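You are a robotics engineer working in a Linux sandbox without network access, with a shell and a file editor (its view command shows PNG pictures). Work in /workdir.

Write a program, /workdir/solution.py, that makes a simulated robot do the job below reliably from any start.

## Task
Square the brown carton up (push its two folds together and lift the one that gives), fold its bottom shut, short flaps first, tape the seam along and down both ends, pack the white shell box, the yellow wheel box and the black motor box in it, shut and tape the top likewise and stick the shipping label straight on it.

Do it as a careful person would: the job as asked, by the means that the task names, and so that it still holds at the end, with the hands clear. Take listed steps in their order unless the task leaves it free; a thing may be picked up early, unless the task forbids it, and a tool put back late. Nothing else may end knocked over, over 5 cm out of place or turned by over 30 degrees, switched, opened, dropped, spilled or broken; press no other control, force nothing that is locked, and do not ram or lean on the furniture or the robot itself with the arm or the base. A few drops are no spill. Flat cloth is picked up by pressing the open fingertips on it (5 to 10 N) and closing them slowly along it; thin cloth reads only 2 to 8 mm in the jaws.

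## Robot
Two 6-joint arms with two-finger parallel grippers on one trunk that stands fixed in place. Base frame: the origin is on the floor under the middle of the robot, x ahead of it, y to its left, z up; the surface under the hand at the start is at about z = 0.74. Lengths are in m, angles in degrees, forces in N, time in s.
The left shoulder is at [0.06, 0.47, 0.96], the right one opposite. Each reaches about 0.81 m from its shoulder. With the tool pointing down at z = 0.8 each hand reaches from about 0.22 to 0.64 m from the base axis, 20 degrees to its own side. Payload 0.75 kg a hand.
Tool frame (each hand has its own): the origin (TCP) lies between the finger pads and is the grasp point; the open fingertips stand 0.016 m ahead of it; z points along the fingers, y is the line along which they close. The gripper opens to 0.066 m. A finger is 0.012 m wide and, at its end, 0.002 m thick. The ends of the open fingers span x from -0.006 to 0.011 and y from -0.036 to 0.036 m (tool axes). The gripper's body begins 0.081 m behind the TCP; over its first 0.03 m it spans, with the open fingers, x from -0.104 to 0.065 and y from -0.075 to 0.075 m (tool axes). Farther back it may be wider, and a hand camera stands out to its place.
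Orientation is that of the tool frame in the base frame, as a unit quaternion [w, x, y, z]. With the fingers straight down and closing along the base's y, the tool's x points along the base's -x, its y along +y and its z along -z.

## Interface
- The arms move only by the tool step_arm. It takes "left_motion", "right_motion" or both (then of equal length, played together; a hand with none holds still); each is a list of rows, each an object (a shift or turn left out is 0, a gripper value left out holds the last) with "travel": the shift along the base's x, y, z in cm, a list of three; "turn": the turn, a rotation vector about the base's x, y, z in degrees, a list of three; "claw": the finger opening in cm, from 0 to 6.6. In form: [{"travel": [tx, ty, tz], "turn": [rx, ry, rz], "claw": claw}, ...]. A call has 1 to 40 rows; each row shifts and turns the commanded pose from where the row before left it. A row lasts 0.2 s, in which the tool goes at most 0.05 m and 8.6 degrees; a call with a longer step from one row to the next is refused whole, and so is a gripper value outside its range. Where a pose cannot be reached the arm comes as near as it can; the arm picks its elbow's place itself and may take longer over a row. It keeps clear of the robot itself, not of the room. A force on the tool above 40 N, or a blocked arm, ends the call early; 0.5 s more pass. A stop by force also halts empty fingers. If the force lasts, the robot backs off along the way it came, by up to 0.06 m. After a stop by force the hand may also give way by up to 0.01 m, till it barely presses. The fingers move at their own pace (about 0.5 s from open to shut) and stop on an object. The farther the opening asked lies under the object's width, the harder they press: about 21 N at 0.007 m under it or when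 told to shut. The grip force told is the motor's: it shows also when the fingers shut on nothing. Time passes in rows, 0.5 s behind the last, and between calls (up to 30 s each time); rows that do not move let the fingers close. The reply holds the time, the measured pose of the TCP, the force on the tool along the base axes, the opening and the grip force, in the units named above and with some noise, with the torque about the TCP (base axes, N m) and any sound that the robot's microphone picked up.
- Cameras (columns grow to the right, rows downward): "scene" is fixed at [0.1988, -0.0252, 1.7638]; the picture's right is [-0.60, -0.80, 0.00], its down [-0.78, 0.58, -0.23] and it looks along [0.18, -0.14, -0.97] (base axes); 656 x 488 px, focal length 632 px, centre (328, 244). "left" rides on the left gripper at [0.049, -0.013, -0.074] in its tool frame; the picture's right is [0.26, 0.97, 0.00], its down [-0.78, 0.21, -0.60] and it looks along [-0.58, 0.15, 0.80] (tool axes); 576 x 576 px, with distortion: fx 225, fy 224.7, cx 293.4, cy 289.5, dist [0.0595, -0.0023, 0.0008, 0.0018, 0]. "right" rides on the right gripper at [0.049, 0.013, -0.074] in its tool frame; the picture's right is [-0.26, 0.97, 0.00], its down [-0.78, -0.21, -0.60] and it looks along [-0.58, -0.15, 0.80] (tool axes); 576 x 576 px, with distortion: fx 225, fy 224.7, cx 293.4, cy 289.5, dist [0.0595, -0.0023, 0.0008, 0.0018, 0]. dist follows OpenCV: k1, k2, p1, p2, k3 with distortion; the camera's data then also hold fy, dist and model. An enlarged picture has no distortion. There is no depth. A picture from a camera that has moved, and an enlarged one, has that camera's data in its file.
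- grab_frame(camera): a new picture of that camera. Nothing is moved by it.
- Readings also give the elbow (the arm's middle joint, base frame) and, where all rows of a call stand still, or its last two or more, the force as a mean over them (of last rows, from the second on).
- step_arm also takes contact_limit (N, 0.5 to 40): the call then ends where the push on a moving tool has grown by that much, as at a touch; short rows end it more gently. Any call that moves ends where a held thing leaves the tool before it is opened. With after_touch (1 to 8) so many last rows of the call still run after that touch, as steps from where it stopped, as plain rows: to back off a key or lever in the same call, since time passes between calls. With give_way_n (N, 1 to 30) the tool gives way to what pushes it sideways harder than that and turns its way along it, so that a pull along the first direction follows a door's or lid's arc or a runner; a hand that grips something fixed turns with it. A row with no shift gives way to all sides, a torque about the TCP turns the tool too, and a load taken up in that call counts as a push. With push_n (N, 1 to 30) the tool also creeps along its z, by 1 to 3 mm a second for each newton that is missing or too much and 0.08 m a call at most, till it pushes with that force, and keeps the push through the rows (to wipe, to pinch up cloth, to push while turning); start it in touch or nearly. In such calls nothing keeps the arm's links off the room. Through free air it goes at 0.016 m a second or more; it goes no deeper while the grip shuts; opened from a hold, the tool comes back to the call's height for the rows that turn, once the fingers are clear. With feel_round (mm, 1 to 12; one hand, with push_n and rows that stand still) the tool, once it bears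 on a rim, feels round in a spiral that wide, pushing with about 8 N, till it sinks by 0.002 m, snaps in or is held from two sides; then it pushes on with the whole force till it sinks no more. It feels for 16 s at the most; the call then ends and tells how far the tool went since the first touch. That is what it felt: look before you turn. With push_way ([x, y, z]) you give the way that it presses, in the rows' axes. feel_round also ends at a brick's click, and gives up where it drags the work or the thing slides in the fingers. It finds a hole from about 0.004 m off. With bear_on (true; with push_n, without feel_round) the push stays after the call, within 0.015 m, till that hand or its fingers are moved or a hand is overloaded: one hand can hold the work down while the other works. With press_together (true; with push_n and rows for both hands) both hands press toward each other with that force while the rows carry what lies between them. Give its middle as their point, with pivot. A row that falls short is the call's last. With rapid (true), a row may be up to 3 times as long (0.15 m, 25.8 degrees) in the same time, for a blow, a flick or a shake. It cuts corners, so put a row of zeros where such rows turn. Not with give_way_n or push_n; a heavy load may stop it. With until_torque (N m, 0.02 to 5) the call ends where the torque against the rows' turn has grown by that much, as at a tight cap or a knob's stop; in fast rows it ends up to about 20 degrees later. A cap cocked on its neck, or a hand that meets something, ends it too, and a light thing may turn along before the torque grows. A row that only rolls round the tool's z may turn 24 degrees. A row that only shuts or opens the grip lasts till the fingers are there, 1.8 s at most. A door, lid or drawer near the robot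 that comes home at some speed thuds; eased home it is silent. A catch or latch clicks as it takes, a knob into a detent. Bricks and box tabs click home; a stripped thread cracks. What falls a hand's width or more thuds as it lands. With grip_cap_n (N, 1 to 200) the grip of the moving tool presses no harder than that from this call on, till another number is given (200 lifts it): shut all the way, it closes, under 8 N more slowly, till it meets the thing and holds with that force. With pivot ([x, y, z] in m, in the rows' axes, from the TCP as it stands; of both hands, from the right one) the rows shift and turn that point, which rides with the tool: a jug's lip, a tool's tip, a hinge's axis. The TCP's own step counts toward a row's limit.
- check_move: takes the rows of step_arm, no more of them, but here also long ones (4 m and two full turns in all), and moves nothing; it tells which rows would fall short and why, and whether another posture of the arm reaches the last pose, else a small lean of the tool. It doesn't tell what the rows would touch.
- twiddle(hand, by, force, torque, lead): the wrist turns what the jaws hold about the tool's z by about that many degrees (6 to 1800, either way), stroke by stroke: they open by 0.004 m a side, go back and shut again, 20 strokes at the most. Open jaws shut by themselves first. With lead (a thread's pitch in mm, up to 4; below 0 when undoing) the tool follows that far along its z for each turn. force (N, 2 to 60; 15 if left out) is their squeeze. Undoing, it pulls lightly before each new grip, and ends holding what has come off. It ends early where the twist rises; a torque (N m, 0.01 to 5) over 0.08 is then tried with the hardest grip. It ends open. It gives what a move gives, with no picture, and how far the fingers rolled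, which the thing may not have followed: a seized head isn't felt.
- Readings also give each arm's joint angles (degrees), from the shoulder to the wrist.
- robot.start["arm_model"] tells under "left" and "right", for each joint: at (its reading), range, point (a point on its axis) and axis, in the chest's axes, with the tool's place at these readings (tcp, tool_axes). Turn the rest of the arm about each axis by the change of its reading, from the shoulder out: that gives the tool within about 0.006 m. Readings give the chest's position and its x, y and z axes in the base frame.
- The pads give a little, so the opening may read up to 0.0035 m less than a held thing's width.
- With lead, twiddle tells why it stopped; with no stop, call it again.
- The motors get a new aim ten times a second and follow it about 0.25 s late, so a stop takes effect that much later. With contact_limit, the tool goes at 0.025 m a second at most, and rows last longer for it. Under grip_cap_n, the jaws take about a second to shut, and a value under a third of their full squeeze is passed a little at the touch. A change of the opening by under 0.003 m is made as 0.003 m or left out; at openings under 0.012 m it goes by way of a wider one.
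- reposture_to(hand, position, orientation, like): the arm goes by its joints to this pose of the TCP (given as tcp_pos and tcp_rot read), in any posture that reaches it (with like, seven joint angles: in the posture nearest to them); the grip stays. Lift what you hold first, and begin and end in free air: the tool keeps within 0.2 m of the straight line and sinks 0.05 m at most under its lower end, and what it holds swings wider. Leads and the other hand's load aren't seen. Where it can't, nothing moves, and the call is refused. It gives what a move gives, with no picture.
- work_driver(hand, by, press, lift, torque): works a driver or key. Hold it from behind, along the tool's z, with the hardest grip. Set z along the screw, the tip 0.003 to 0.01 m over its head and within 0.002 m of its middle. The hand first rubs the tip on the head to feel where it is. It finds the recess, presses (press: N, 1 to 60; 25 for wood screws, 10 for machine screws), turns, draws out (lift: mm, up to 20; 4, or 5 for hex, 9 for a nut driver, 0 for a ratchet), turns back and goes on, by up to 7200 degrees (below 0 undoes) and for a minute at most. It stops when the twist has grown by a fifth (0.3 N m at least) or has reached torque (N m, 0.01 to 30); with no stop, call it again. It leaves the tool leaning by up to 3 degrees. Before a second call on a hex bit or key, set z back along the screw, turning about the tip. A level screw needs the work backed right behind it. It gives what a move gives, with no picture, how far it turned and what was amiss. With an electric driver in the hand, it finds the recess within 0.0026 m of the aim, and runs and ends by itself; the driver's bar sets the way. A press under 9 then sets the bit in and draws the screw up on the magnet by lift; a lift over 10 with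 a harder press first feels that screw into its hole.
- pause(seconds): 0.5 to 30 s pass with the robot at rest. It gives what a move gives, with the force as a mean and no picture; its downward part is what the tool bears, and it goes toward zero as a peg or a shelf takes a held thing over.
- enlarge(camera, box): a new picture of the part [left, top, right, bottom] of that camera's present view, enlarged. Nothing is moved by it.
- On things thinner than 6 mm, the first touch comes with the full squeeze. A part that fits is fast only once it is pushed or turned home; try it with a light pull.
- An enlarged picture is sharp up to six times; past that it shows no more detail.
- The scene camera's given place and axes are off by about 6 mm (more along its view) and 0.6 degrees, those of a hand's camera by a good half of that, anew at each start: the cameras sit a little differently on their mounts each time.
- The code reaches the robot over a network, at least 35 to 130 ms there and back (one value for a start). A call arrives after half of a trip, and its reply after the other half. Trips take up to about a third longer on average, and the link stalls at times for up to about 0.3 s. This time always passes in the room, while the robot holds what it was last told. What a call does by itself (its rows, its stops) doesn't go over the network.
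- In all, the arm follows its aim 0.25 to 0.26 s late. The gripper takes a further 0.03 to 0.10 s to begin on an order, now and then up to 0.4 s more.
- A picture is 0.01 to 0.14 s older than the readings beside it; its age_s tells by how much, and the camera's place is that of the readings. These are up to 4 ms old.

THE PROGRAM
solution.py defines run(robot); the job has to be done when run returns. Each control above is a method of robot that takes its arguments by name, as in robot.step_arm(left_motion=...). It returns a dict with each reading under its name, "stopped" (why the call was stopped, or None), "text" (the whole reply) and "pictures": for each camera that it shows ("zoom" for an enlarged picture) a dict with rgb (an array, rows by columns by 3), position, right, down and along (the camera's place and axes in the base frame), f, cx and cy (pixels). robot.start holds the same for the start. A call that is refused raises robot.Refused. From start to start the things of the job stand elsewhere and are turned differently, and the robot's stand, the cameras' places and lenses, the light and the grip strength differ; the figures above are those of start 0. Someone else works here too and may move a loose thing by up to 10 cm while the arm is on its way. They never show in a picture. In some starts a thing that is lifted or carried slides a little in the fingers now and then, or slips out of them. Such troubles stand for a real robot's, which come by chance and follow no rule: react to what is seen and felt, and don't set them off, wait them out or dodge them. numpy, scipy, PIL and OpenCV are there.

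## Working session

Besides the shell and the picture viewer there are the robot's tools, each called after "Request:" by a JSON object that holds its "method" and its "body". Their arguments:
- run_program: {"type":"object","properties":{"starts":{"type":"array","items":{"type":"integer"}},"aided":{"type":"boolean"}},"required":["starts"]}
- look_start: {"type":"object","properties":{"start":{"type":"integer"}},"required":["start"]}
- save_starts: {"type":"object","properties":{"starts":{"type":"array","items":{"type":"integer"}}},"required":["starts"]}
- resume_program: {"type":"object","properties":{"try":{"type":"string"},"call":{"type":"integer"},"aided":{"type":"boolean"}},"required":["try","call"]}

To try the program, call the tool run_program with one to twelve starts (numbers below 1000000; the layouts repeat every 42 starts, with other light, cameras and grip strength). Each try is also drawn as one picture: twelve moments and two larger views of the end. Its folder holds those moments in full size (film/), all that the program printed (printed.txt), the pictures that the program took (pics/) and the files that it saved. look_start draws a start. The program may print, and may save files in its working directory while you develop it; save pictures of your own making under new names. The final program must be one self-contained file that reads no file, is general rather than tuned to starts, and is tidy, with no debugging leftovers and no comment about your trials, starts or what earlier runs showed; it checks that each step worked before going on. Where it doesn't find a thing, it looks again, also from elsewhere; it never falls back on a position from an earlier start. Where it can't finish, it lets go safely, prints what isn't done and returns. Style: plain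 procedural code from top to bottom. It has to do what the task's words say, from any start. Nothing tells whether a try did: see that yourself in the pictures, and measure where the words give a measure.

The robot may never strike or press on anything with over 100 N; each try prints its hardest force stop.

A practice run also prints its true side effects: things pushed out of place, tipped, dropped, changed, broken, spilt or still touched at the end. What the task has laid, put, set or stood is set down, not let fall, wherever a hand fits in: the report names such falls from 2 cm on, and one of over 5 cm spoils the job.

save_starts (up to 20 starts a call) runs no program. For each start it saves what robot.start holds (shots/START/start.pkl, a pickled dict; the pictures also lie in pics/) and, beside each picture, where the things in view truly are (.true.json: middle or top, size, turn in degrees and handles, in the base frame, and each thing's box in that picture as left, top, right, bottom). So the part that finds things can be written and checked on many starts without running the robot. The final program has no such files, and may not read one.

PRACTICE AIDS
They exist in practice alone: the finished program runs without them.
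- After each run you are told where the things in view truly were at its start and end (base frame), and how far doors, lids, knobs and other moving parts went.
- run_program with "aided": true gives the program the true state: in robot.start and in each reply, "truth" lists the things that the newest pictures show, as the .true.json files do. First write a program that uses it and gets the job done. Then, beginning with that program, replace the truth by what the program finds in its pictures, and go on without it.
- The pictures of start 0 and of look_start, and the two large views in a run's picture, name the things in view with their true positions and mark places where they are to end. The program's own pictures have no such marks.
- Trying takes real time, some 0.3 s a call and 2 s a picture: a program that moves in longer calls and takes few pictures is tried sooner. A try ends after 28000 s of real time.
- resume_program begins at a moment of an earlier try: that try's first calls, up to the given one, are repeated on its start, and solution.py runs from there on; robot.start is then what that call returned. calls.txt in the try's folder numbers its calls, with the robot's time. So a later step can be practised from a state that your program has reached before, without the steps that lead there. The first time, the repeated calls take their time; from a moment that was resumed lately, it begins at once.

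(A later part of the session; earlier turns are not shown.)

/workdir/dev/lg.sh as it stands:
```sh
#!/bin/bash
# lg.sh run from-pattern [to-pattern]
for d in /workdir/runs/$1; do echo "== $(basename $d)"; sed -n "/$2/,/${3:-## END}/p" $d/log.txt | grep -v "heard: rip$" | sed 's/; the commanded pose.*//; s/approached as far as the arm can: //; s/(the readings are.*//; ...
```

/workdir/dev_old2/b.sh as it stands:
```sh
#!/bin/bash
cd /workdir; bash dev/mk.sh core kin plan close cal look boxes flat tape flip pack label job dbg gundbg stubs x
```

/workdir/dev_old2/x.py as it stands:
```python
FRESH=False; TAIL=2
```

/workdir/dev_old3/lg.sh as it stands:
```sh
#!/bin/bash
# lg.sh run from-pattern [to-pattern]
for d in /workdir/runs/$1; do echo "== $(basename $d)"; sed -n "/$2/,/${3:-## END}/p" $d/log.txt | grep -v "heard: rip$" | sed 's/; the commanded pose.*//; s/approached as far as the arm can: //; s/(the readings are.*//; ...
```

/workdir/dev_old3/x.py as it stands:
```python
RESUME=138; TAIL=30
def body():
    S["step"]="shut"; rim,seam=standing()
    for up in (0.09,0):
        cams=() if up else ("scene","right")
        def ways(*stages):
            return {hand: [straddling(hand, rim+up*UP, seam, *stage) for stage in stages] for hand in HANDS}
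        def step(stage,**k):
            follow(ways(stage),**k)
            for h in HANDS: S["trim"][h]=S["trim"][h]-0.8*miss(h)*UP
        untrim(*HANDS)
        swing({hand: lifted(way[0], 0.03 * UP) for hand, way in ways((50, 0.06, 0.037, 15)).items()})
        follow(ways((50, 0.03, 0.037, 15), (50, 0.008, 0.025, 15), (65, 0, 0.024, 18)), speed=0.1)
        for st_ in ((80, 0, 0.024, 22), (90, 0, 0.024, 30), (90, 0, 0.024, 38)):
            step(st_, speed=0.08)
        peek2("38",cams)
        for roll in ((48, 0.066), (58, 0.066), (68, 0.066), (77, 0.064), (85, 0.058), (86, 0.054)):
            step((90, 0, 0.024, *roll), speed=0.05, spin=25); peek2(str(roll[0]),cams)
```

Request:
{"method": "run_program", "body": {"starts": [0,16,24,32], "aided": true}}

```text
start 0: the program ran to its end; ended at 1476 s after 926 calls; force stops 3, the hardest at 50 N; side effects: none; picture: runs/122_start0/film.png
truly, at the start (base frame, m): brown carton middle [0.361, -0.189, 0.742], turned -67.0 degrees; white shell box middle [0.282, 0.018, 0.774], turned -160.0 degrees; brown carton inside top [0.32, -0.206, 0.818], turned -67.0 degrees; yellow wheel box middle [0.316, 0.117, 0.755], turned 4.0 degrees; black motor box middle [0.331, 0.189, 0.758], turned -32.0 degrees; shipping label middle [0.459, 0.133, 0.815], turned -82.0 degrees; label feeder middle [0.496, 0.138, 0.777], turned -82.0 degrees; brown carton left top flap middle [0.426, -0.123, 0.748], turned to 0.0 degrees (shut 90.0, open 0.0); brown carton back wall middle [0.42, -0.327, 0.751], turned to 178.0 degrees (shut 90.0, open 0.0); brown carton left wall middle [0.348, -0.156, 0.748], turned to 2.0 degrees (shut 90.0, open 0.0); brown carton back top flap middle [0.502, -0.292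, 0.751], turned to 0.0 degrees (shut 90.0, open 0.0); brown carton back bottom flap middle [0.338, -0.361, 0.751], turned to 0.0 degrees (shut 90.0, open 0.0); brown carton front top flap middle [0.443, -0.154, 0.742], turned to 0.0 degrees (shut 90.0, open 0.0); brown carton left bottom flap middle [0.269, -0.19, 0.748], turned to 0.0 degrees (shut 90.0, open 0.0); red tape gun middle [0.389, -0.549, 0.769], turned 7.0 degrees; brown carton front bottom flap middle [0.28, -0.223, 0.742], turned to 0.0 degrees (shut 90.0, open 0.0)
truly, at the end (base frame, m): brown carton middle [0.273, -0.237, 0.792], turned 146.0 degrees; white shell box middle [0.303, -0.189, 0.781], turned 148.0 degrees; brown carton inside top [0.316, -0.173, 0.748], turned 146.0 degrees; yellow wheel box middle [0.294, -0.117, 0.762], turned 144.0 degrees; black motor box middle [0.38, -0.177, 0.765], turned -38.0 degrees; shipping label middle [0.459, 0.133, 0.815], turned -82.0 degrees; brown carton back top flap middle [0.339, -0.142, 0.844], turned to 88.8 degrees (shut 90.0, open 0.0); brown carton front top flap middle [0.294, -0.205, 0.843], turned to 90.3 degrees (shut 90.0, open 0.0); brown carton right top flap middle [0.255, -0.133, 0.839], turned to 90.0 degrees (shut 90.0, open 0.0); brown carton left top flap middle [0.378, -0.215, 0.839], turned to 90.0 degrees (shut 90.0, open 0.0); brown carton back wall middle [0.36, -0.111, 0.792], turned to 89.3 degrees (shut 90.0, open 0.0); brown carton right wall middle [0.224, -0.111, 0.792], turned to 90.7 degrees (shut 90.0, open 0.0); brown carton left wall middle [0.41, -0.236, 0.792], turned to 90.7 degrees (shut 90.0, open 0.0); brown carton back bottom flap middle [0.339, -0.142, 0.742], turned to 90.0 degrees (shut 90.0, open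 0.0); brown carton left bottom flap middle [0.378, -0.215, 0.745], turned to 89.7 degrees (shut 90.0, open 0.0); brown carton front bottom flap middle [0.294, -0.205, 0.742], turned to 90.0 degrees (shut 90.0, open 0.0)
truly, parts that move: brown carton left top flap turns from 90 (shut) to 0 (open) degrees: 0 at the start, 0 to 107.1 on the way, 90 at the end; brown carton back wall turns from 90 (shut) to 0 (open) degrees: 178 at the start, 45 to 178 on the way, 89.3 at the end; brown carton left wall turns from 90 (shut) to 0 (open) degrees: 2 at the start, 2 to 135 on the way, 90.7 at the end; brown carton back top flap turns from 90 (shut) to 0 (open) degrees: 0 at the start, -98.3 to 89.7 on the way, 88.8 at the end; brown carton back bottom flap turns from 90 (shut) to 0 (open) degrees: 0 at the start, -14.4 to 90.4 on the way, 90 at the end; brown carton front top flap turns from 90 (shut) to 0 (open) degrees: 0 at the start, -101.4 to 90.4 on the way, 90.3 at the end; brown carton left bottom flap turns from 90 (shut) to 0 (open) degrees: 0 at the start, 0 to 112.1 on the way, 89.7 at the end; brown carton front bottom flap turns from 90 (shut) to 0 (open) degrees: 0 at the start, -6 to 90.3 on the way, 90 at the end
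TROUBLE in seal2 the carton doesn't stay shut
## END call 926

start 16: the program ran to its end; ended at 1342 s after 819 calls; force stops 5, the hardest at 53 N; side effects: none; picture: runs/122_start16/film.png
truly, at the start (base frame, m): brown carton middle [0.345, -0.249, 0.742], turned -65.0 degrees; white shell box middle [0.482, -0.036, 0.774], turned -12.0 degrees; brown carton inside top [0.304, -0.268, 0.818], turned -65.0 degrees; yellow wheel box middle [0.308, 0.053, 0.755], turned -8.0 degrees; black motor box middle [0.375, 0.129, 0.758], turned 121.0 degrees; shipping label middle [0.469, 0.096, 0.815], turned -89.0 degrees; brown carton back wall middle [0.407, -0.386, 0.751], turned to 178.0 degrees (shut 90.0, open 0.0); label feeder middle [0.507, 0.096, 0.777], turned -89.0 degrees; brown carton back bottom flap middle [0.326, -0.423, 0.751], turned to 0.0 degrees (shut 90.0, open 0.0); brown carton left top flap middle [0.407, -0.182, 0.748], turned to 0.0 degrees (shut 90.0, open 0.0); brown carton back top flap middle [0.488, -0.349, 0.751], turned to 0.0 degrees (shut 90.0, open 0.0); brown carton left wall middle [0.33, -0.218, 0.748], turned to 2.0 degrees (shut 90.0, open 0.0); brown carton front top flap middle [0.425, -0.212, 0.742], turned to 0.0 degrees (shut 90.0, open 0.0); red tape gun middle [0.439, -0.599, 0.769], turned 7.0 degrees; brown carton front bottom flap middle [0.264, -0.287, 0.742], turned to 0.0 degrees (shut 90.0, open 0.0); brown carton left bottom flap middle [0.253, -0.253, 0.748], turned to 0.0 degrees (shut 90.0, open 0.0)
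truly, at the end (base frame, m): brown carton middle [0.322, -0.207, 0.792], turned 138.0 degrees; white shell box middle [0.357, -0.167, 0.781], turned -43.0 degrees; brown carton inside top [0.373, -0.15, 0.748], turned 138.0 degrees; yellow wheel box middle [0.363, -0.089, 0.762], turned -46.0 degrees; black motor box middle [0.433, -0.163, 0.765], turned 139.0 degrees; shipping label middle [0.469, 0.096, 0.815], turned -89.0 degrees; brown carton back top flap middle [0.396, -0.118, 0.844], turned to 88.8 degrees (shut 90.0, open 0.0); brown carton right top flap middle [0.318, -0.099, 0.839], turned to 90.0 degrees (shut 90.0, open 0.0); brown carton front top flap middle [0.348, -0.179, 0.843], turned to 90.3 degrees (shut 90.0, open 0.0); brown carton left top flap middle [0.426, -0.199, 0.839], turned to 90.0 degrees (shut 90.0, open 0.0); brown carton back wall middle [0.422, -0.09, 0.792], turned to 91.7 degrees (shut 90.0, open 0.0); brown carton right wall middle [0.289, -0.074, 0.792], turned to 88.3 degrees (shut 90.0, open 0.0); brown carton left wall middle [0.455, -0.223, 0.792], turned to 88.3 degrees (shut 90.0, open 0.0); brown carton left bottom flap middle [0.426, -0.199, 0.745], turned to 89.7 degrees (shut 90.0, open 0.0); brown carton back bottom flap middle [0.396, -0.118, 0.742], turned to 90.0 degrees (shut 90.0, open 0.0); brown carton front bottom flap middle [0.348, -0.179, 0.742], turned to 90.0 degrees (shut 90.0, open 0.0)
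truly, parts that move: brown carton back wall turns from 90 (shut) to 0 (open) degrees: 178 at the start, 45 to 178 on the way, 91.7 at the end; brown carton back bottom flap turns from 90 (shut) to 0 (open) degrees: 0 at the start, -9.3 to 90.4 on the way, 90 at the end; brown carton left top flap turns from 90 (shut) to 0 (open) degrees: 0 at the start, 0 to 107.2 on the way, 90 at the end; brown carton back top flap turns from 90 (shut) to 0 (open) degrees: 0 at the start, -99.4 to 90.3 on the way, 88.8 at the end; brown carton left wall turns from 90 (shut) to 0 (open) degrees: 2 at the start, 2 to 135 on the way, 88.3 at the end; brown carton front top flap turns from 90 (shut) to 0 (open) degrees: 0 at the start, -101.7 to 90.3 on the way, 90.3 at the end; brown carton front bottom flap turns from 90 (shut) to 0 (open) degrees: 0 at the start, -0.3 to 90.3 on the way, 90 at the end; brown carton left bottom flap turns from 90 (shut) to 0 (open) degrees: 0 at the start, 0 to 106.6 on the way, 89.7 at the end
TROUBLE in seal2 the carton doesn't stay shut
## END call 819

start 24: the program ran to its end; ended at 996 s after 613 calls; force stops 1, the hardest at 40 N; side effects: sold shell is still touched; sold wheels is still touched; sold motor is still touched; picture: runs/122_start24/film.png
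truly, at the start (base frame, m): brown carton middle [0.479, -0.199, 0.742], turned -72.0 degrees; white shell box middle [0.446, -0.015, 0.774], turned 11.0 degrees; brown carton inside top [0.436, -0.213, 0.818], turned -72.0 degrees; yellow wheel box middle [0.362, 0.071, 0.755], turned 180.0 degrees; black motor box middle [0.439, 0.146, 0.758], turned 7.0 degrees; shipping label middle [0.533, 0.105, 0.815], turned -86.0 degrees; brown carton left bottom flap middle [0.387, -0.192, 0.748], turned to 0.0 degrees (shut 90.0, open 0.0); brown carton front bottom flap middle [0.394, -0.226, 0.742], turned to 0.0 degrees (shut 90.0, open 0.0); brown carton left wall middle [0.468, -0.166, 0.748], turned to 2.0 degrees (shut 90.0, open 0.0); brown carton back bottom flap middle [0.441, -0.369, 0.751], turned to 0.0 degrees (shut 90.0, open 0.0); brown carton left top flap middle [0.548, -0.139, 0.748], turned to 0.0 degrees (shut 90.0, open 0.0); brown carton back wall middle [0.525, -0.341, 0.751], turned to 178.0 degrees (shut 90.0, open 0.0); brown carton front top flap middle [0.563, -0.171, 0.742], turned to 0.0 degrees (shut 90.0, open 0.0); label feeder middle [0.571, 0.107, 0.777], turned -86.0 degrees; brown carton back top flap middle [0.609, -0.314, 0.751], turned to 0.0 degrees (shut 90.0, open 0.0); red tote middle [0.475, 0.42, 0.754], turned -90.0 degrees
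truly, at the end (base frame, m): brown carton middle [0.407, -0.081, 0.866], turned 142.0 degrees; white shell box middle [-0.082, 0.0, 0.867], turned 90.0 degrees; brown carton inside top [0.361, -0.142, 0.911], turned 142.0 degrees; yellow wheel box middle [0.007, 0.042, 0.848], turned 90.0 degrees; black motor box middle [0.008, -0.065, 0.851], turned -90.0 degrees; shipping label middle [0.533, 0.105, 0.815], turned -86.0 degrees; brown carton right bottom flap middle [0.304, -0.097, 0.913], turned to 89.8 degrees (shut 90.0, open 0.0); brown carton front bottom flap middle [0.384, -0.112, 0.917], turned to 89.6 degrees (shut 90.0, open 0.0); brown carton back bottom flap middle [0.339, -0.174, 0.917], turned to 90.1 degrees (shut 90.0, open 0.0); brown carton left bottom flap middle [0.419, -0.188, 0.913], turned to 89.8 degrees (shut 90.0, open 0.0); brown carton back wall middle [0.315, -0.204, 0.866], turned to 89.2 degrees (shut 90.0, open 0.0); brown carton right wall middle [0.273, -0.075, 0.866], turned to 90.8 degrees (shut 90.0, open 0.0); brown carton left wall middle [0.45, -0.211, 0.866], turned to 90.8 degrees (shut 90.0, open 0.0); brown carton right top flap middle [0.273, -0.074, 0.782], turned to 0.0 degrees (shut 90.0, open 0.0); brown carton back top flap middle [0.316, -0.204, 0.778], turned to 0.9 degrees (shut 90.0, open 0.0); brown carton front top flap middle [0.407, -0.082, 0.778], turned to 0.9 degrees (shut 90.0, open 0.0)
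truly, parts that move: brown carton left bottom flap turns from 90 (shut) to 0 (open) degrees: 0 at the start, 0 to 108.8 on the way, 89.8 at the end; brown carton front bottom flap turns from 90 (shut) to 0 (open) degrees: 0 at the start, 0 to 90.3 on the way, 89.6 at the end; brown carton left wall turns from 90 (shut) to 0 (open) degrees: 2 at the start, 2 to 135 on the way, 90.8 at the end; brown carton back bottom flap turns from 90 (shut) to 0 (open) degrees: 0 at the start, -7.7 to 90.4 on the way, 90.1 at the end; brown carton left top flap turns from 90 (shut) to 0 (open) degrees: 0 at the start, 0 to 0 on the way, -0 at the end; brown carton back wall turns from 90 (shut) to 0 (open) degrees: 178 at the start, 45 to 178 on the way, 89.2 at the end; brown carton front top flap turns from 90 (shut) to 0 (open) degrees: 0 at the start, -2.5 to 4 on the way, 0.9 at the end; brown carton back top flap turns from 90 (shut) to 0 (open) degrees: 0 at the start, -3.5 to 2.6 on the way, 0.9 at the end
TROUBLE in seal the carton doesn't stay shut
## END call 613

start 32: the program ran to its end; ended at 1056 s after 697 calls; force stops 0; side effects: sold shell is still touched; sold wheels is still touched; sold motor is still touched; picture: runs/122_start32/film.png
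truly, at the start (base frame, m): brown carton middle [0.424, -0.041, 0.742], turned -67.0 degrees; white shell box middle [0.557, 0.174, 0.774], turned 21.0 degrees; brown carton inside top [0.383, -0.058, 0.818], turned -67.0 degrees; yellow wheel box middle [0.348, 0.156, 0.755], turned 122.0 degrees; black motor box middle [0.368, 0.301, 0.758], turned -63.0 degrees; shipping label middle [0.509, 0.303, 0.815], turned -84.0 degrees; brown carton left bottom flap middle [0.332, -0.041, 0.748], turned to 0.0 degrees (shut 90.0, open 0.0); brown carton front bottom flap middle [0.342, -0.075, 0.742], turned to 0.0 degrees (shut 90.0, open 0.0); brown carton left wall middle [0.41, -0.008, 0.748], turned to 2.0 degrees (shut 90.0, open 0.0); brown carton back bottom flap middle [0.4, -0.213, 0.751], turned to 0.0 degrees (shut 90.0, open 0.0); brown carton back wall middle [0.482, -0.179, 0.751], turned to 178.0 degrees (shut 90.0, open 0.0); brown carton left top flap middle [0.488, 0.025, 0.748], turned to 0.0 degrees (shut 90.0, open 0.0); brown carton front top flap middle [0.506, -0.006, 0.742], turned to 0.0 degrees (shut 90.0, open 0.0); brown carton back top flap middle [0.564, -0.145, 0.751], turned to 0.0 degrees (shut 90.0, open 0.0); label feeder middle [0.547, 0.307, 0.777], turned -84.0 degrees; red tape gun middle [0.489, -0.399, 0.769], turned 7.0 degrees
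truly, at the end (base frame, m): brown carton middle [0.416, -0.076, 0.866], turned 141.0 degrees; white shell box middle [-0.083, -0.003, 0.867], turned -90.0 degrees; brown carton inside top [0.368, -0.135, 0.911], turned 141.0 degrees; yellow wheel box middle [0.007, 0.048, 0.848], turned 90.0 degrees; black motor box middle [0.006, -0.067, 0.851], turned -90.0 degrees; shipping label middle [0.509, 0.303, 0.815], turned -84.0 degrees; brown carton right bottom flap middle [0.314, -0.09, 0.913], turned to 89.9 degrees (shut 90.0, open 0.0); brown carton back bottom flap middle [0.349, -0.17, 0.917], turned to 90.0 degrees (shut 90.0, open 0.0); brown carton front bottom flap middle [0.392, -0.105, 0.917], turned to 90.2 degrees (shut 90.0, open 0.0); brown carton left bottom flap middle [0.427, -0.185, 0.913], turned to 89.9 degrees (shut 90.0, open 0.0); brown carton back wall middle [0.325, -0.199, 0.866], turned to 87.6 degrees (shut 90.0, open 0.0); brown carton right wall middle [0.283, -0.068, 0.866], turned to 92.4 degrees (shut 90.0, open 0.0); brown carton left wall middle [0.458, -0.207, 0.866], turned to 92.4 degrees (shut 90.0, open 0.0); brown carton right top flap middle [0.283, -0.068, 0.782], turned to 0.0 degrees (shut 90.0, open 0.0); brown carton back top flap middle [0.325, -0.199, 0.778], turned to 0.7 degrees (shut 90.0, open 0.0); brown carton front top flap middle [0.416, -0.076, 0.778], turned to 0.8 degrees (shut 90.0, open 0.0)
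truly, parts that move: brown carton left bottom flap turns from 90 (shut) to 0 (open) degrees: 0 at the start, 0 to 109.9 on the way, 89.9 at the end; brown carton front bottom flap turns from 90 (shut) to 0 (open) degrees: 0 at the start, 0 to 90.3 on the way, 90.2 at the end; brown carton left wall turns from 90 (shut) to 0 (open) degrees: 2 at the start, 2 to 135 on the way, 92.4 at the end; brown carton back bottom flap turns from 90 (shut) to 0 (open) degrees: 0 at the start, -9.3 to 90.4 on the way, 90 at the end; brown carton back wall turns from 90 (shut) to 0 (open) degrees: 178 at the start, 45 to 178 on the way, 87.6 at the end; brown carton left top flap turns from 90 (shut) to 0 (open) degrees: 0 at the start, 0 to 0 on the way, -0 at the end; brown carton front top flap turns from 90 (shut) to 0 (open) degrees: 0 at the start, -2.3 to 6.7 on the way, 0.8 at the end; brown carton back top flap turns from 90 (shut) to 0 (open) degrees: 0 at the start, -5.8 to 2.2 on the way, 0.7 at the end
TROUBLE in seal the carton doesn't stay shut
## END call 697
```

```bash
cd /workdir; tail -5 /tmp/mon.txt; ls runs | tail -8; bash dev/lg.sh "122_start24" "MARK stand" | cut -c1-220 | head -80
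```

```text
121_start24
121_start32
121_start33
121_start5
122_start0
122_start16
122_start24
122_start32
== 122_start24
## MARK stand call 153 t=315.4
   std [376 -154 868] -46.3 th91 [55 59 -1 -7] q[39] err [-3 0 2] -0.2 0 [-2 1 -1 0]
## MARK creased call 164 t=330.9
   std [374 -154 868] -41.6 th87 [88 96 56 28] q[40 31] err [-1 0 2] 0.2 -1 [0 -7 1 0]
   std [370 -140 868] -35.7 th91 [89 89 31 91] q[42] err [-2 1 3] 0.1 0 [-1 -1 0 0]
   std [368 -145 868] -35.4 th91 [90 90 91 89] q[44 37] err [0 1 2] 0.3 -0 [0 0 1 -1]
## MARK shut call 219 t=402.2
   gun [399 -578 770] 7 q0.62 err [1 0 1] 0.3 moved [0 -1 -2]
## MARK gun call 232 t=433.8
46
  !! call 240 stopped in row 1 (right hand): the arm was blocked
  !! call 263 heard: snap, rip
Taping broken off: the strip has torn.
  !! call 265 heard: snap
   whole False
   gun [403 -580 771] 8 q0.60 err [1 -1 2] -0.0 moved [4 -2 0]
   std [364 -141 869] -36.5 th91 [89 90 87 90] q[32 27 25] err [-1 1 3] 0.1 -0 [0 1 9 12]
   std [365 -142 868] -36.4 th91 [90 90 90 90] q[40 36] err [-1 1 2] 0.1 -0 [0 0 1 0]
## MARK shut call 315 t=550.2
   gun [403 -580 770] 8 q0.62 err [1 -1 1] -0.0 moved [0 0 0]
## MARK gun call 330 t=583.8
50
  !! call 340 stopped in row 2 (right hand): the force on the tool passed its limit at 40 N 
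  !! call 369 heard: snap
Taping broken off: the strip has torn.
   whole False
   gun [398 -581 771] 9 q0.60 err [0 -1 2] -0.1 moved [-5 -1 1]
   std [363 -139 868] -36.8 th91 [90 90 91 90] q[38 27 26] err [-1 1 2] 0.0 0 [0 0 1 0]
   std [364 -146 868] -36.6 th91 [90 89 89 89] q[39 35] err [-1 1 2] 0.1 -0 [0 0 0 -1]
## MARK shut call 423 t=711.3
   gun [398 -581 771] 9 q0.61 err [0 -1 2] -0.0 moved [0 0 -1]
## MARK gun call 439 t=745.4
50
  !! call 449 stopped in row 2 (right hand): the arm was blocked
  !! call 482 heard: snap
Taping broken off: the strip has torn.
   whole False
   gun [405 -579 771] 8 q0.59 err [1 -1 2] -0.0 moved [6 2 0]
   std [360 -141 868] -37.5 th91 [90 90 91 90] q[37 27 26] err [-1 1 2] -0.0 0 [1 0 1 0]
   std [362 -145 868] -36.8 th91 [90 90 89 90] q[40 37] err [-1 1 2] 0.0 -0 [0 0 0 0]
## MARK shut call 534 t=872.1
   gun [405 -579 770] 8 q0.61 err [1 -1 1] 0.0 moved [0 0 -1]
## MARK gun call 550 t=905.5
50
  !! call 560 stopped in row 2 (right hand): the arm was blocked
  !! call 586 heard: snap
Taping broken off: the strip has torn.
   whole False
   gun [402 -579 771] 8 q0.59 err [1 0 2] -0.0 moved [-3 0 0]
   std [359 -143 868] -38.3 th91 [90 90 91 90] q[37 28 27] err [-2 0 3] -0.6 0 [0 0 1 0]
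TROUBLE in seal the carton doesn't stay shut
## END call 613tail: cannot open '/tmp/mon.txt' for reading: No such file or directory
```

```bash
cd /workdir; wc -l dev/*.py | tail -30; cat dev/b.sh; cat dev/x.py
```

```text
   151 dev/find.py
   143 dev/fit.py
   156 dev/flat.py
    35 dev/flip.py
    56 dev/geo.py
    21 dev/gundbg.py
    23 dev/ident.py
     9 dev/ik.py
   232 dev/job.py
    58 dev/kin.py
    43 dev/label.py
    21 dev/logs.py
    38 dev/look.py
    16 dev/looks.py
    54 dev/pack.py
    95 dev/plan.py
    12 dev/pt.py
     9 dev/rc.py
    11 dev/rd.py
    69 dev/shapes.py
    15 dev/sheet.py
   106 dev/spy.py
    81 dev/stubs.py
     4 dev/t.py
   197 dev/tape.py
    30 dev/tools.py
     1 dev/x.py
    19 dev/x_close.py
    41 dev/x_tape.py
  2746 total
#!/bin/bash
cd /workdir; bash dev/mk.sh core kin plan close cal look fit boxes flat shapes find tape flip pack label job dbg spy x
TAIL=2
```

```bash
cd /workdir; cat dev/tape.py
```

```text
ROLLER = np.array([0.2354, -0.033, 0.0])  # from the handle's middle, in the gun's axes: along, left and up as it lies
GRIP_YIELD = 9.0  # degrees by which the gun is levered in the jaws per N m
GUN_WEIGHT = 4.5 * UP, np.array([0.115, 0.015, 0.0])


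def gun_hold(handle, along):
    """Where the right hand grips the lying gun, turned a little where its wrist would be at its end."""
    p = level(handle + 0.048 * along, TABLE + 0.023)
    toward = max(bearing(along), bearing(p - SHOULDER["right"]) + 11.5)
    return p, slant(toward + 180, 0)


def gun_arc(p, R, angles):
    """Poses in which the handle is raised while the head stays on the table."""
    return [(p + 0.195 * (sin(angle) * UP + (1 - cos(angle)) * R[:, 0]), R) for angle in angles]


def gun_turning(p, R):
    return level(p + 0.06 * R[:, 0], 1.08)


def take_gun(handle, along):
    """Lifts the gun with a light grip, so that it swings down in the jaws till its butt bears on the hand."""
    p, R = gun_hold(handle, along)
    reach("right", p + 0.05 * UP, R)
    go("right", p, speed=0.08)
    if abs(grip("right", 0.0, grip_cap_n=12) - 0.0235) > 0.005:
        grip("right", 0.05, grip_cap_n=200)
        shift("right", 0.1 * UP)
        return False
    way = gun_arc(p, R, (15, 30, 42, 50, 60))
    follow({"right": way + [lifted(way[-1], 0.04 * UP)]}, speed=0.08)
    if grip("right", 0.0, grip_cap_n=200) < 0.018:
        return False
    go("right", gun_turning(p, R))
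    swing({"right": (gun_turning(p, R), rot(UP, 180) @ R)})
    S["gun"] = np.array([-0.012, 0, -0.03]), rot([0, 1, 0], -46) @ rot([1, 0, 0], 180)
    if see_gun():
        return True
    return_gun(handle, along)
    return False


def return_gun(handle, along):
    p, R = gun_hold(handle, along)
    way = gun_arc(p + 0.002 * UP, R, (60, 50, 42, 30, 15, 0))
    untrim("right")
    swing({"right": (gun_turning(p, R), rot(UP, 180) @ R)})
    swing({"right": (gun_turning(p, R), R)})
    follow({"right": [lifted(way[0], 0.04 * UP), way[0], way[1]]}, speed=0.1)
    grip("right", 0.0, grip_cap_n=12)
    follow({"right": way[2:]}, speed=0.06)
    grip("right", 0.045, grip_cap_n=200)
    shift("right", 0.1 * UP)


def roller_place(rim, seam):
    """Where the gun's roller is: along the seam, beside it and above it."""
    p, R = pose("right")
    handle, axes = S["gun"]
    return (p + R @ (handle + axes @ ROLLER) - rim) @ np.column_stack([seam, across(seam), UP])


def rolling(rim, seam, x, height, pitch, onward=0, upward=0, aside=0):
    """The pose to aim at, so that the roller stands at a place and pushes along the seam and upward."""
    handle, axes = S["gun"]
    side, roller = across(seam), handle + axes @ ROLLER
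    head = -sin(pitch) * seam - cos(pitch) * UP
    R, push = np.column_stack([head, np.cross(head, side), -side]) @ axes.T, onward * seam + upward * UP
    roller = R.T @ rot(side, -GRIP_YIELD * np.cross(R @ roller, push) @ side) @ R @ roller
    return exerting("right", rim + x * seam + aside * side + height * UP - R @ roller, R,
                    (GUN_WEIGHT[0], handle + axes @ GUN_WEIGHT[1]), (push, roller))


def holding_down(rim, seam, push, lift=0.0):
    """The left hand with its shut fingers on the carton, beside the gun's track."""
    tip = rim - 0.025 * seam + 0.057 * across(seam) + (0.002 + lift) * UP
    return (*pushing("left", tip, slant(bearing(seam) - 60, 56), -push * UP), 0.004)


def roll(rim, seam, *stages, speed=0.06):
    """Leads the roller through these stages; tells whether tape was heard, as it is at a strip's start and after every 2 cm."""
    S["heard"].discard("rip")
    follow({"right": [rolling(rim, seam, *stage) for stage in stages]}, speed=speed)
    gl("%.0f,%.0f" % (1000 * stages[-1][0], 1000 * stages[-1][1]) + ",%.0f" % max(np.abs(stages[-1][3:5] or [0])))
    return "rip" in S["heard"]


def pried():
    """How far the gun has levered the jaws apart."""
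    return opening("right") - S["snug"]


def steer(rim, seam, height=None):
    """Checks the gun and the strip, and trims the roller onto the seam and to a height."""
    need(pried() > -0.004, "the gun has slipped")
    need(pried() < 0.0015 and see_gun(), "the gun has turned in the jaws")
    need("snap" not in S["heard"], "the strip has torn")
    _, y, z = roller_place(rim, seam)
    S["trim"]["right"] = S["trim"]["right"] - 0.7 * y * across(seam) - (0 if height is None else 0.8 * (z - height)) * UP


def flattest(rim, seam, x, pitches):
    """The first of these pitches at which the hand has reach and room."""
    places = [rolling(rim, seam, x, -0.05, pitch) for pitch in pitches]
    return next((pitch for pitch, (p, R) in zip(pitches, places) if ease("right", p, R) > 0.25
                 and room((p, R, S["snug"]), others("gun", "roll")) > 0.012), pitches[-1])


def tape_far_end(rim, seam):
    """Presses the tape on low and high on the wall; the roller slides down as it presses, which levers the gun least."""
    swing({"right": rolling(rim, seam, 0.17, 0.0, 20, aside=-0.05)})
    see_gun()
    untrim("right")
    pitch = flattest(rim, seam, 0.14, range(50, 33, -4))
    print(pitch)
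    roll(rim, seam, (0.145, -0.045, pitch))
    steer(rim, seam, -0.045)
    roll(rim, seam, (0.137, -0.045, pitch))
    for height in (-0.045, -0.01):
        steer(rim, seam, height if height < -0.04 else None)
        roll(rim, seam, (0.131, height, pitch))
        for push in range(2, 10):
            if roll(rim, seam, (0.125, height - 0.0015 * push, pitch, -push, -0.25 * push), speed=0.03) or pried() > 0.0007:
                break
        roll(rim, seam, (0.13, height, pitch))
    untrim("right")
    roll(rim, seam, (0.128, 0.018, pitch - 4))


def tape_top(rim, seam):
    """Rolls along the seam; the left hand makes way and holds the carton beside the track."""
    for x in (0.087, 0.075):
        untrim("right")
        roll(rim, seam, (0.112, 0.026, 30), (x + 0.012, 0.024, 16), (x + 0.008, 0.02, 2))
        steer(rim, seam, 0.019)
        roll(rim, seam, (x + 0.005, 0.014, -2, 0, -7), (x, 0.014, -5, 0, -11))
        if roller_place(rim, seam)[0] < 0.116:
            break
    S["trim"]["right"][2] = 0
    for x in (0.066, 0.045):
        steer(rim, seam)
        roll(rim, seam, (x, 0.014, -8, 0, -12))
    untrim("left")
    follow({"left": [lifted(S["aim"]["left"], 0.025 * UP), lifted(S["aim"]["left"], 0.04 * UP + 0.06 * across(seam))]})
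    follow({"left": [holding_down(rim, seam, 0, 0.03), holding_down(rim, seam, 0, 0.01), holding_down(rim, seam, 11)]}, speed=0.08)
    for x in (0.005, -0.04, -0.08):
        steer(rim, seam)
        roll(rim, seam, (x, 0.014, -8, 0, -11))
    follow({"left": [holding_down(rim, seam, 17)]})
    steer(rim, seam)
    roll(rim, seam, (-0.11, 0.014, -10, 0, -10), (-0.12, 0.012, -14, 0, -8), speed=0.03)


def tape_near_end(rim, seam):
    """Slides down the wall and presses ever harder, till the jaws begin to give and the tape is heard to run."""
    pitch = flattest(rim, seam, -0.13, range(-78, -55, 2))
    print(pitch)
    roll(rim, seam, (-0.126, 0.008, -25, 0, -3), *[(-0.13, -0.004, turn) for turn in np.linspace(-35, pitch, 4)])
    for _ in range(2):
        steer(rim, seam, -0.004)
        roll(rim, seam, (-0.128, -0.004, pitch))
    push, silent, loose = 4, 6, pried()
    for height in np.arange(-0.008, -0.052, -0.0035):
        need(pried() < 0.002, "the gun has turned in the jaws")
        need(height < -0.04 or "snap" not in S["heard"], "the strip has torn")
        silent = 0 if roll(rim, seam, (-0.125, height, pitch, push, -0.25 * push, 0.0007 * push), speed=0.03) else silent + 1
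        push += push < 12 and pried() < (0.0007 if silent > 6 else loose + 0.00015)
    mark("down")
    untrim("right")
    roll(rim, seam, (-0.14, -0.05, pitch + 7), (-0.15, -0.045, -50), (-0.165, -0.04, -35), (-0.18, -0.03, -20))
    see_gun()


def lay_tape(rim, seam):
    """Lays a strip up the far wall, along the seam and down the near wall; tells whether it ran through in one piece.

    The tape takes at about 5 N, bridges up to 5 cm and is cut where the gun is drawn farther away.
    """
    S["heard"].clear()
    S["snug"], whole = opening("right"), True
    try:
        for part in (tape_far_end, tape_top, tape_near_end):
            part(rim, seam)
    except Trouble as why:
        print(f"Taping broken off: {why}.")
        whole = False
    x, _, height = roller_place(rim, seam)
    x += 0.015 * np.sign(x) * (abs(x) > 0.105)
    pitch = np.clip(200 * x, -20, 20)
    untrim("right")
    roll(rim, seam, (x, height, pitch), (x, 0.07, pitch), (0.55 * x, 0.1, 0, 0, 0, -0.12))
    untrim("left")
    shift("left", 0.06 * UP)
    return whole
```

```bash
cd /workdir; cat dev/job.py
```

```text
def get_bearings():
    pics = calibrate()
    rest(*HANDS)
    for hand in HANDS:
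        reposture(hand, *REST[hand])
    pics += [sight(camera) for camera in ("scene", *HANDS)]
    S["things"] = {}
    for name in HEIGHTS:
        search(name, pics)
    flat = carton_from([0.39, -0.2, TABLE + BOARD, -85, 2, *OPEN], True, OPEN)
    for turn in (0, 40, -40):
        if find_carton([flat], pics, (0.2, 0.24)):
            return
        pics += look_over(flat["middle"], turn)
    raise Trouble("the carton can't be found")


def move_box(name, goals, height, **options):
    for _ in range(3):
        plan = take_box(name, goals, **options)
        if plan and put_box(name, *plan, height):
            box = S["things"][name]
            S["things"][name] = solid(box["centre"], rot(UP, bearing(box["axes"][:, 0])), box["size"])
            return find(name, [sight(plan[0])])
        search(name)
    raise Trouble(f"the {name} box can't be moved")


def parking(name):
    size = BOX_SIZES[name]
    centre = [*PARKING[name], PLATFORM["centre"][2] + (PLATFORM["size"][2] + size[2]) / 2]
    return [solid(centre, rot(UP, yaw), size) for yaw in (90, -90)]


def clear_table():
    waiting = list(BOX_SIZES)
    while waiting:
        name = need(next((name for name in waiting if plan_move(name, parking(name))), None), "no box can be reached")
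        move_box(name, parking(name), 0.96)
        waiting.remove(name)


def sheared(carton, shear):
    """The lying carton with its lowest wall where it is, and the next one at this angle."""
    middle = carton["middle"] + 0.075 * (cos(shear) - cos(carton["shear"])) * carton["axes"][:, 0]
    return {**carton, "middle": level(middle, TABLE + BOARD + 0.075 * sin(shear)), "shear": shear}


def place_flat():
    goal, yaw = place_for_squaring()
    enough = min(0.7, suits_squaring(goal, yaw) - 0.25)
    print("   goal", goal, yaw, suits_squaring(goal, yaw))
    for _ in range(4):
        middle, along = S["carton"]["middle"], S["carton"]["axes"][:, 0]
        if np.linalg.norm(middle - goal) < 0.03 and suits_squaring(middle, bearing(along)) > enough:
            return
        rest("left")
        drag_flat(middle, along, goal, yaw)
        see_carton(expected(middle=level(goal, middle[2]), axes=rot(UP, yaw - bearing(along)) @ S["carton"]["axes"]))


def square():
    carton = see_carton()
    for lowest in (2.7, 3.3, 2.1, 2.7, 3.3):
        if carton["shear"] < 10:
            place_flat()
            mark("placed")
        carton = S["carton"]
        square_up(carton["middle"], carton["axes"][:, 0], max(lowest, carton["shear"] - 1.5))
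        carton = see_carton(*[sheared(carton, shear) for shear in (90, 70, 45, 2)])
        if carton["shear"] > 80:
            return
    raise Trouble("the carton doesn't stay square")


def stand(tall, side):
    carton = S["carton"]
    along, _, front = carton["axes"].T
    edge = carton["middle"] + 0.075 * cos(carton["shear"]) * along + (0.075 * sin(carton["shear"]) + 0.0018) * UP + 0.0505 * front
    edge += 0.076 * (cos(carton["flaps"][2]) * front - sin(carton["flaps"][2]) * UP)
    rest("left")
    need(stand_up(edge, -front, tall, side), "the carton slipped")
    see_carton(expected(middle=level(SPOT, TABLE + tall - 0.1265), axes=rot(UP, SEAM), lying=False, shear=86))


def with_flaps(*angles):
    return [expected(flaps=np.array(flaps, float)) for flaps in angles]


def shut():
    """Folds the short flaps in and the long ones over them; tells whether the left hand now holds them all down."""
    loose = min(S["carton"]["flaps"][:2]) < 70
    if loose:
        crease_short_flaps(*standing())
        see_carton(expected(flaps=CREASED, shear=90))
        mark("creased")
        catch_short_flaps(*standing())
    for hand, states in (("right", ([88, 95, 56, 22], [85, 85, 25, 25])), ("left", ([90, 90, 24, 90],))):
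        if loose:
            draw_out(hand, *standing())
            spot_carton(*with_flaps(*states), hands=[hand])
        fold_long_flap(hand, *standing())
    untrim("right")
    shift("right", 0.07 * UP - 0.04 * across(standing()[1]))
    return spot_carton(*with_flaps(SHUT, [90, 90, 90, 45]), hands=["right"]) and min(S["carton"]["flaps"]) > 75


def gun_place():
    return S["things"]["gun"]["centre"], S["things"]["gun"]["axes"][:, 0]


def fetch_gun():
    for _ in range(3):
        handle, along = gun_place()
        p, R = gun_hold(handle, along)
        travel({"right": (p + 0.12 * UP, R, 0.05)}, 1.05)
        if not find("gun", [sight("right")]):
            break
        if "home" not in S or np.linalg.norm(gun_place()[0] - S["home"][0]) > 0.035:
            S["home"] = gun_place()
        if np.linalg.norm(gun_place()[0] - handle) < 0.03 and take_gun(*gun_place()):
            return True
    search("gun")
    return False


def tape():
    """Tapes the shut flaps and puts the gun back; tells whether the strip lies as it should."""
    if not fetch_gun():
        return False
    rim, seam = S["frame"] = standing()
    mark("gun")
    whole = lay_tape(rim, seam)
    print("   whole", whole)
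    S["things"]["tape"] = solid(rim + 0.003 * UP, S["carton"]["axes"], (0.23, 0.04, 0.006))
    return_gun(*S["home"])
    find("gun", [sight("right")])
    pics = look_at_carton(S["carton"], 0)
    if not (whole and find_carton(with_flaps(SHUT), pics)):
        return False
    rim, seam = standing()
    travel({hand: viewpoint(hand, rim + 0.11 * out, bearing(out), 0.24, 48) for hand, out in zip(HANDS, (-seam, seam))}, rim[2] + 0.12)
    return tape_seen(pics + [sight(hand) for hand in HANDS])


def seal():
    for _ in range(4):
        if shut():
            mark("shut")
            if tape():
                del S["things"]["tape"]
                return
        let_go()
        see_carton(*with_flaps(SHUT, CAUGHT, CREASED))
    raise Trouble("the carton doesn't stay shut")


def let_go():
    """Lifts both hands off the work."""
    untrim(*HANDS)
    follow({hand: [(within_reach(hand, p + 0.08 * UP, R), R)] for hand, (p, R) in S["aim"].items()}, speed=0.08)


def turn_over():
    goal = np.array([0.382, -0.118, TABLE + 0.0785])
    lay_over(*standing(), goal)
    see_carton(expected(middle=goal, axes=rot(UP, SEAM) @ rot([1, 0, 0], 90), flaps=OPEN, far=SHUT, lying=True))
    mark("laid")
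    stand(0.177, 1)


def pack():
    spread_flaps(*standing())
    see_carton(expected(flaps=np.array([0, 0, -45, -45])))
    for name in ("black", "yellow", "white"):
        rim, seam = standing()
        move_box(name, berths(name, rim, seam), 1.0, hands=["right"], obstacles=boards(rim, seam, -max(S["carton"]["flaps"][2:])))
        see_carton()
    raise_flaps(*standing())
    see_carton(expected(flaps=OPEN))


def fetch_label(middle):
    for _ in range(4):
        if not find("feeder", look(S["things"]["feeder"]["centre"], 0.22, 30, 1.0, left=180)):
            search("feeder")
            continue
        label = S["things"]["feeder"]
        R = pitched(25, label["axes"][:, 0])
        travel({"left": (label["centre"] - 0.07 * label["axes"][:, 0] + 0.012 * UP - R @ TIP, R, 0.03),
                "right": viewpoint("right", middle, -90, 0.24, 35)})
        if find("feeder", [sight("left")]) and np.linalg.norm(S["things"]["feeder"]["centre"] - label["centre"]) < 0.012:
            return take_label(label)
    raise Trouble("the label can't be taken")


def label_seen(middle):
    return any(find("label", look(middle, 0.22, 30, 0.95, left=side, right=-side)) for side in (110, 60))


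def stick_label():
    for _ in range(3):
        rim, seam = standing()
        middle = rim + 0.044 * across(seam) + 0.0035 * UP
        fetch_label(middle)
        lay_label(middle, seam, 0)
        S["things"]["label"] = solid(middle, S["carton"]["axes"], LABEL)
        if label_seen(middle):
            rest("left")
            press_label(level(S["things"]["label"]["centre"], middle[2]), seam)
            return need(label_seen(middle), "the label has come off")
        see_carton()
    raise Trouble("the label doesn't stay on the carton")


def body():
    steps = [get_bearings, clear_table, square, lambda: stand(0.253, -1), seal, turn_over, pack, seal, stick_label]
    names = "bearings clear square stand seal turn pack seal2 label".split()
    try:
        for name, step in list(zip(names, steps))[names.index(globals().get("FIRST", "bearings")):]:
            S["step"] = name
            step()
            mark(name)
            if name == globals().get("LAST"):
                return
        rest(*HANDS)
        sight("scene")
    except (Trouble, S["robot"].Refused) as why:
        print("TROUBLE in", S["step"], why)
        sight("scene")
```

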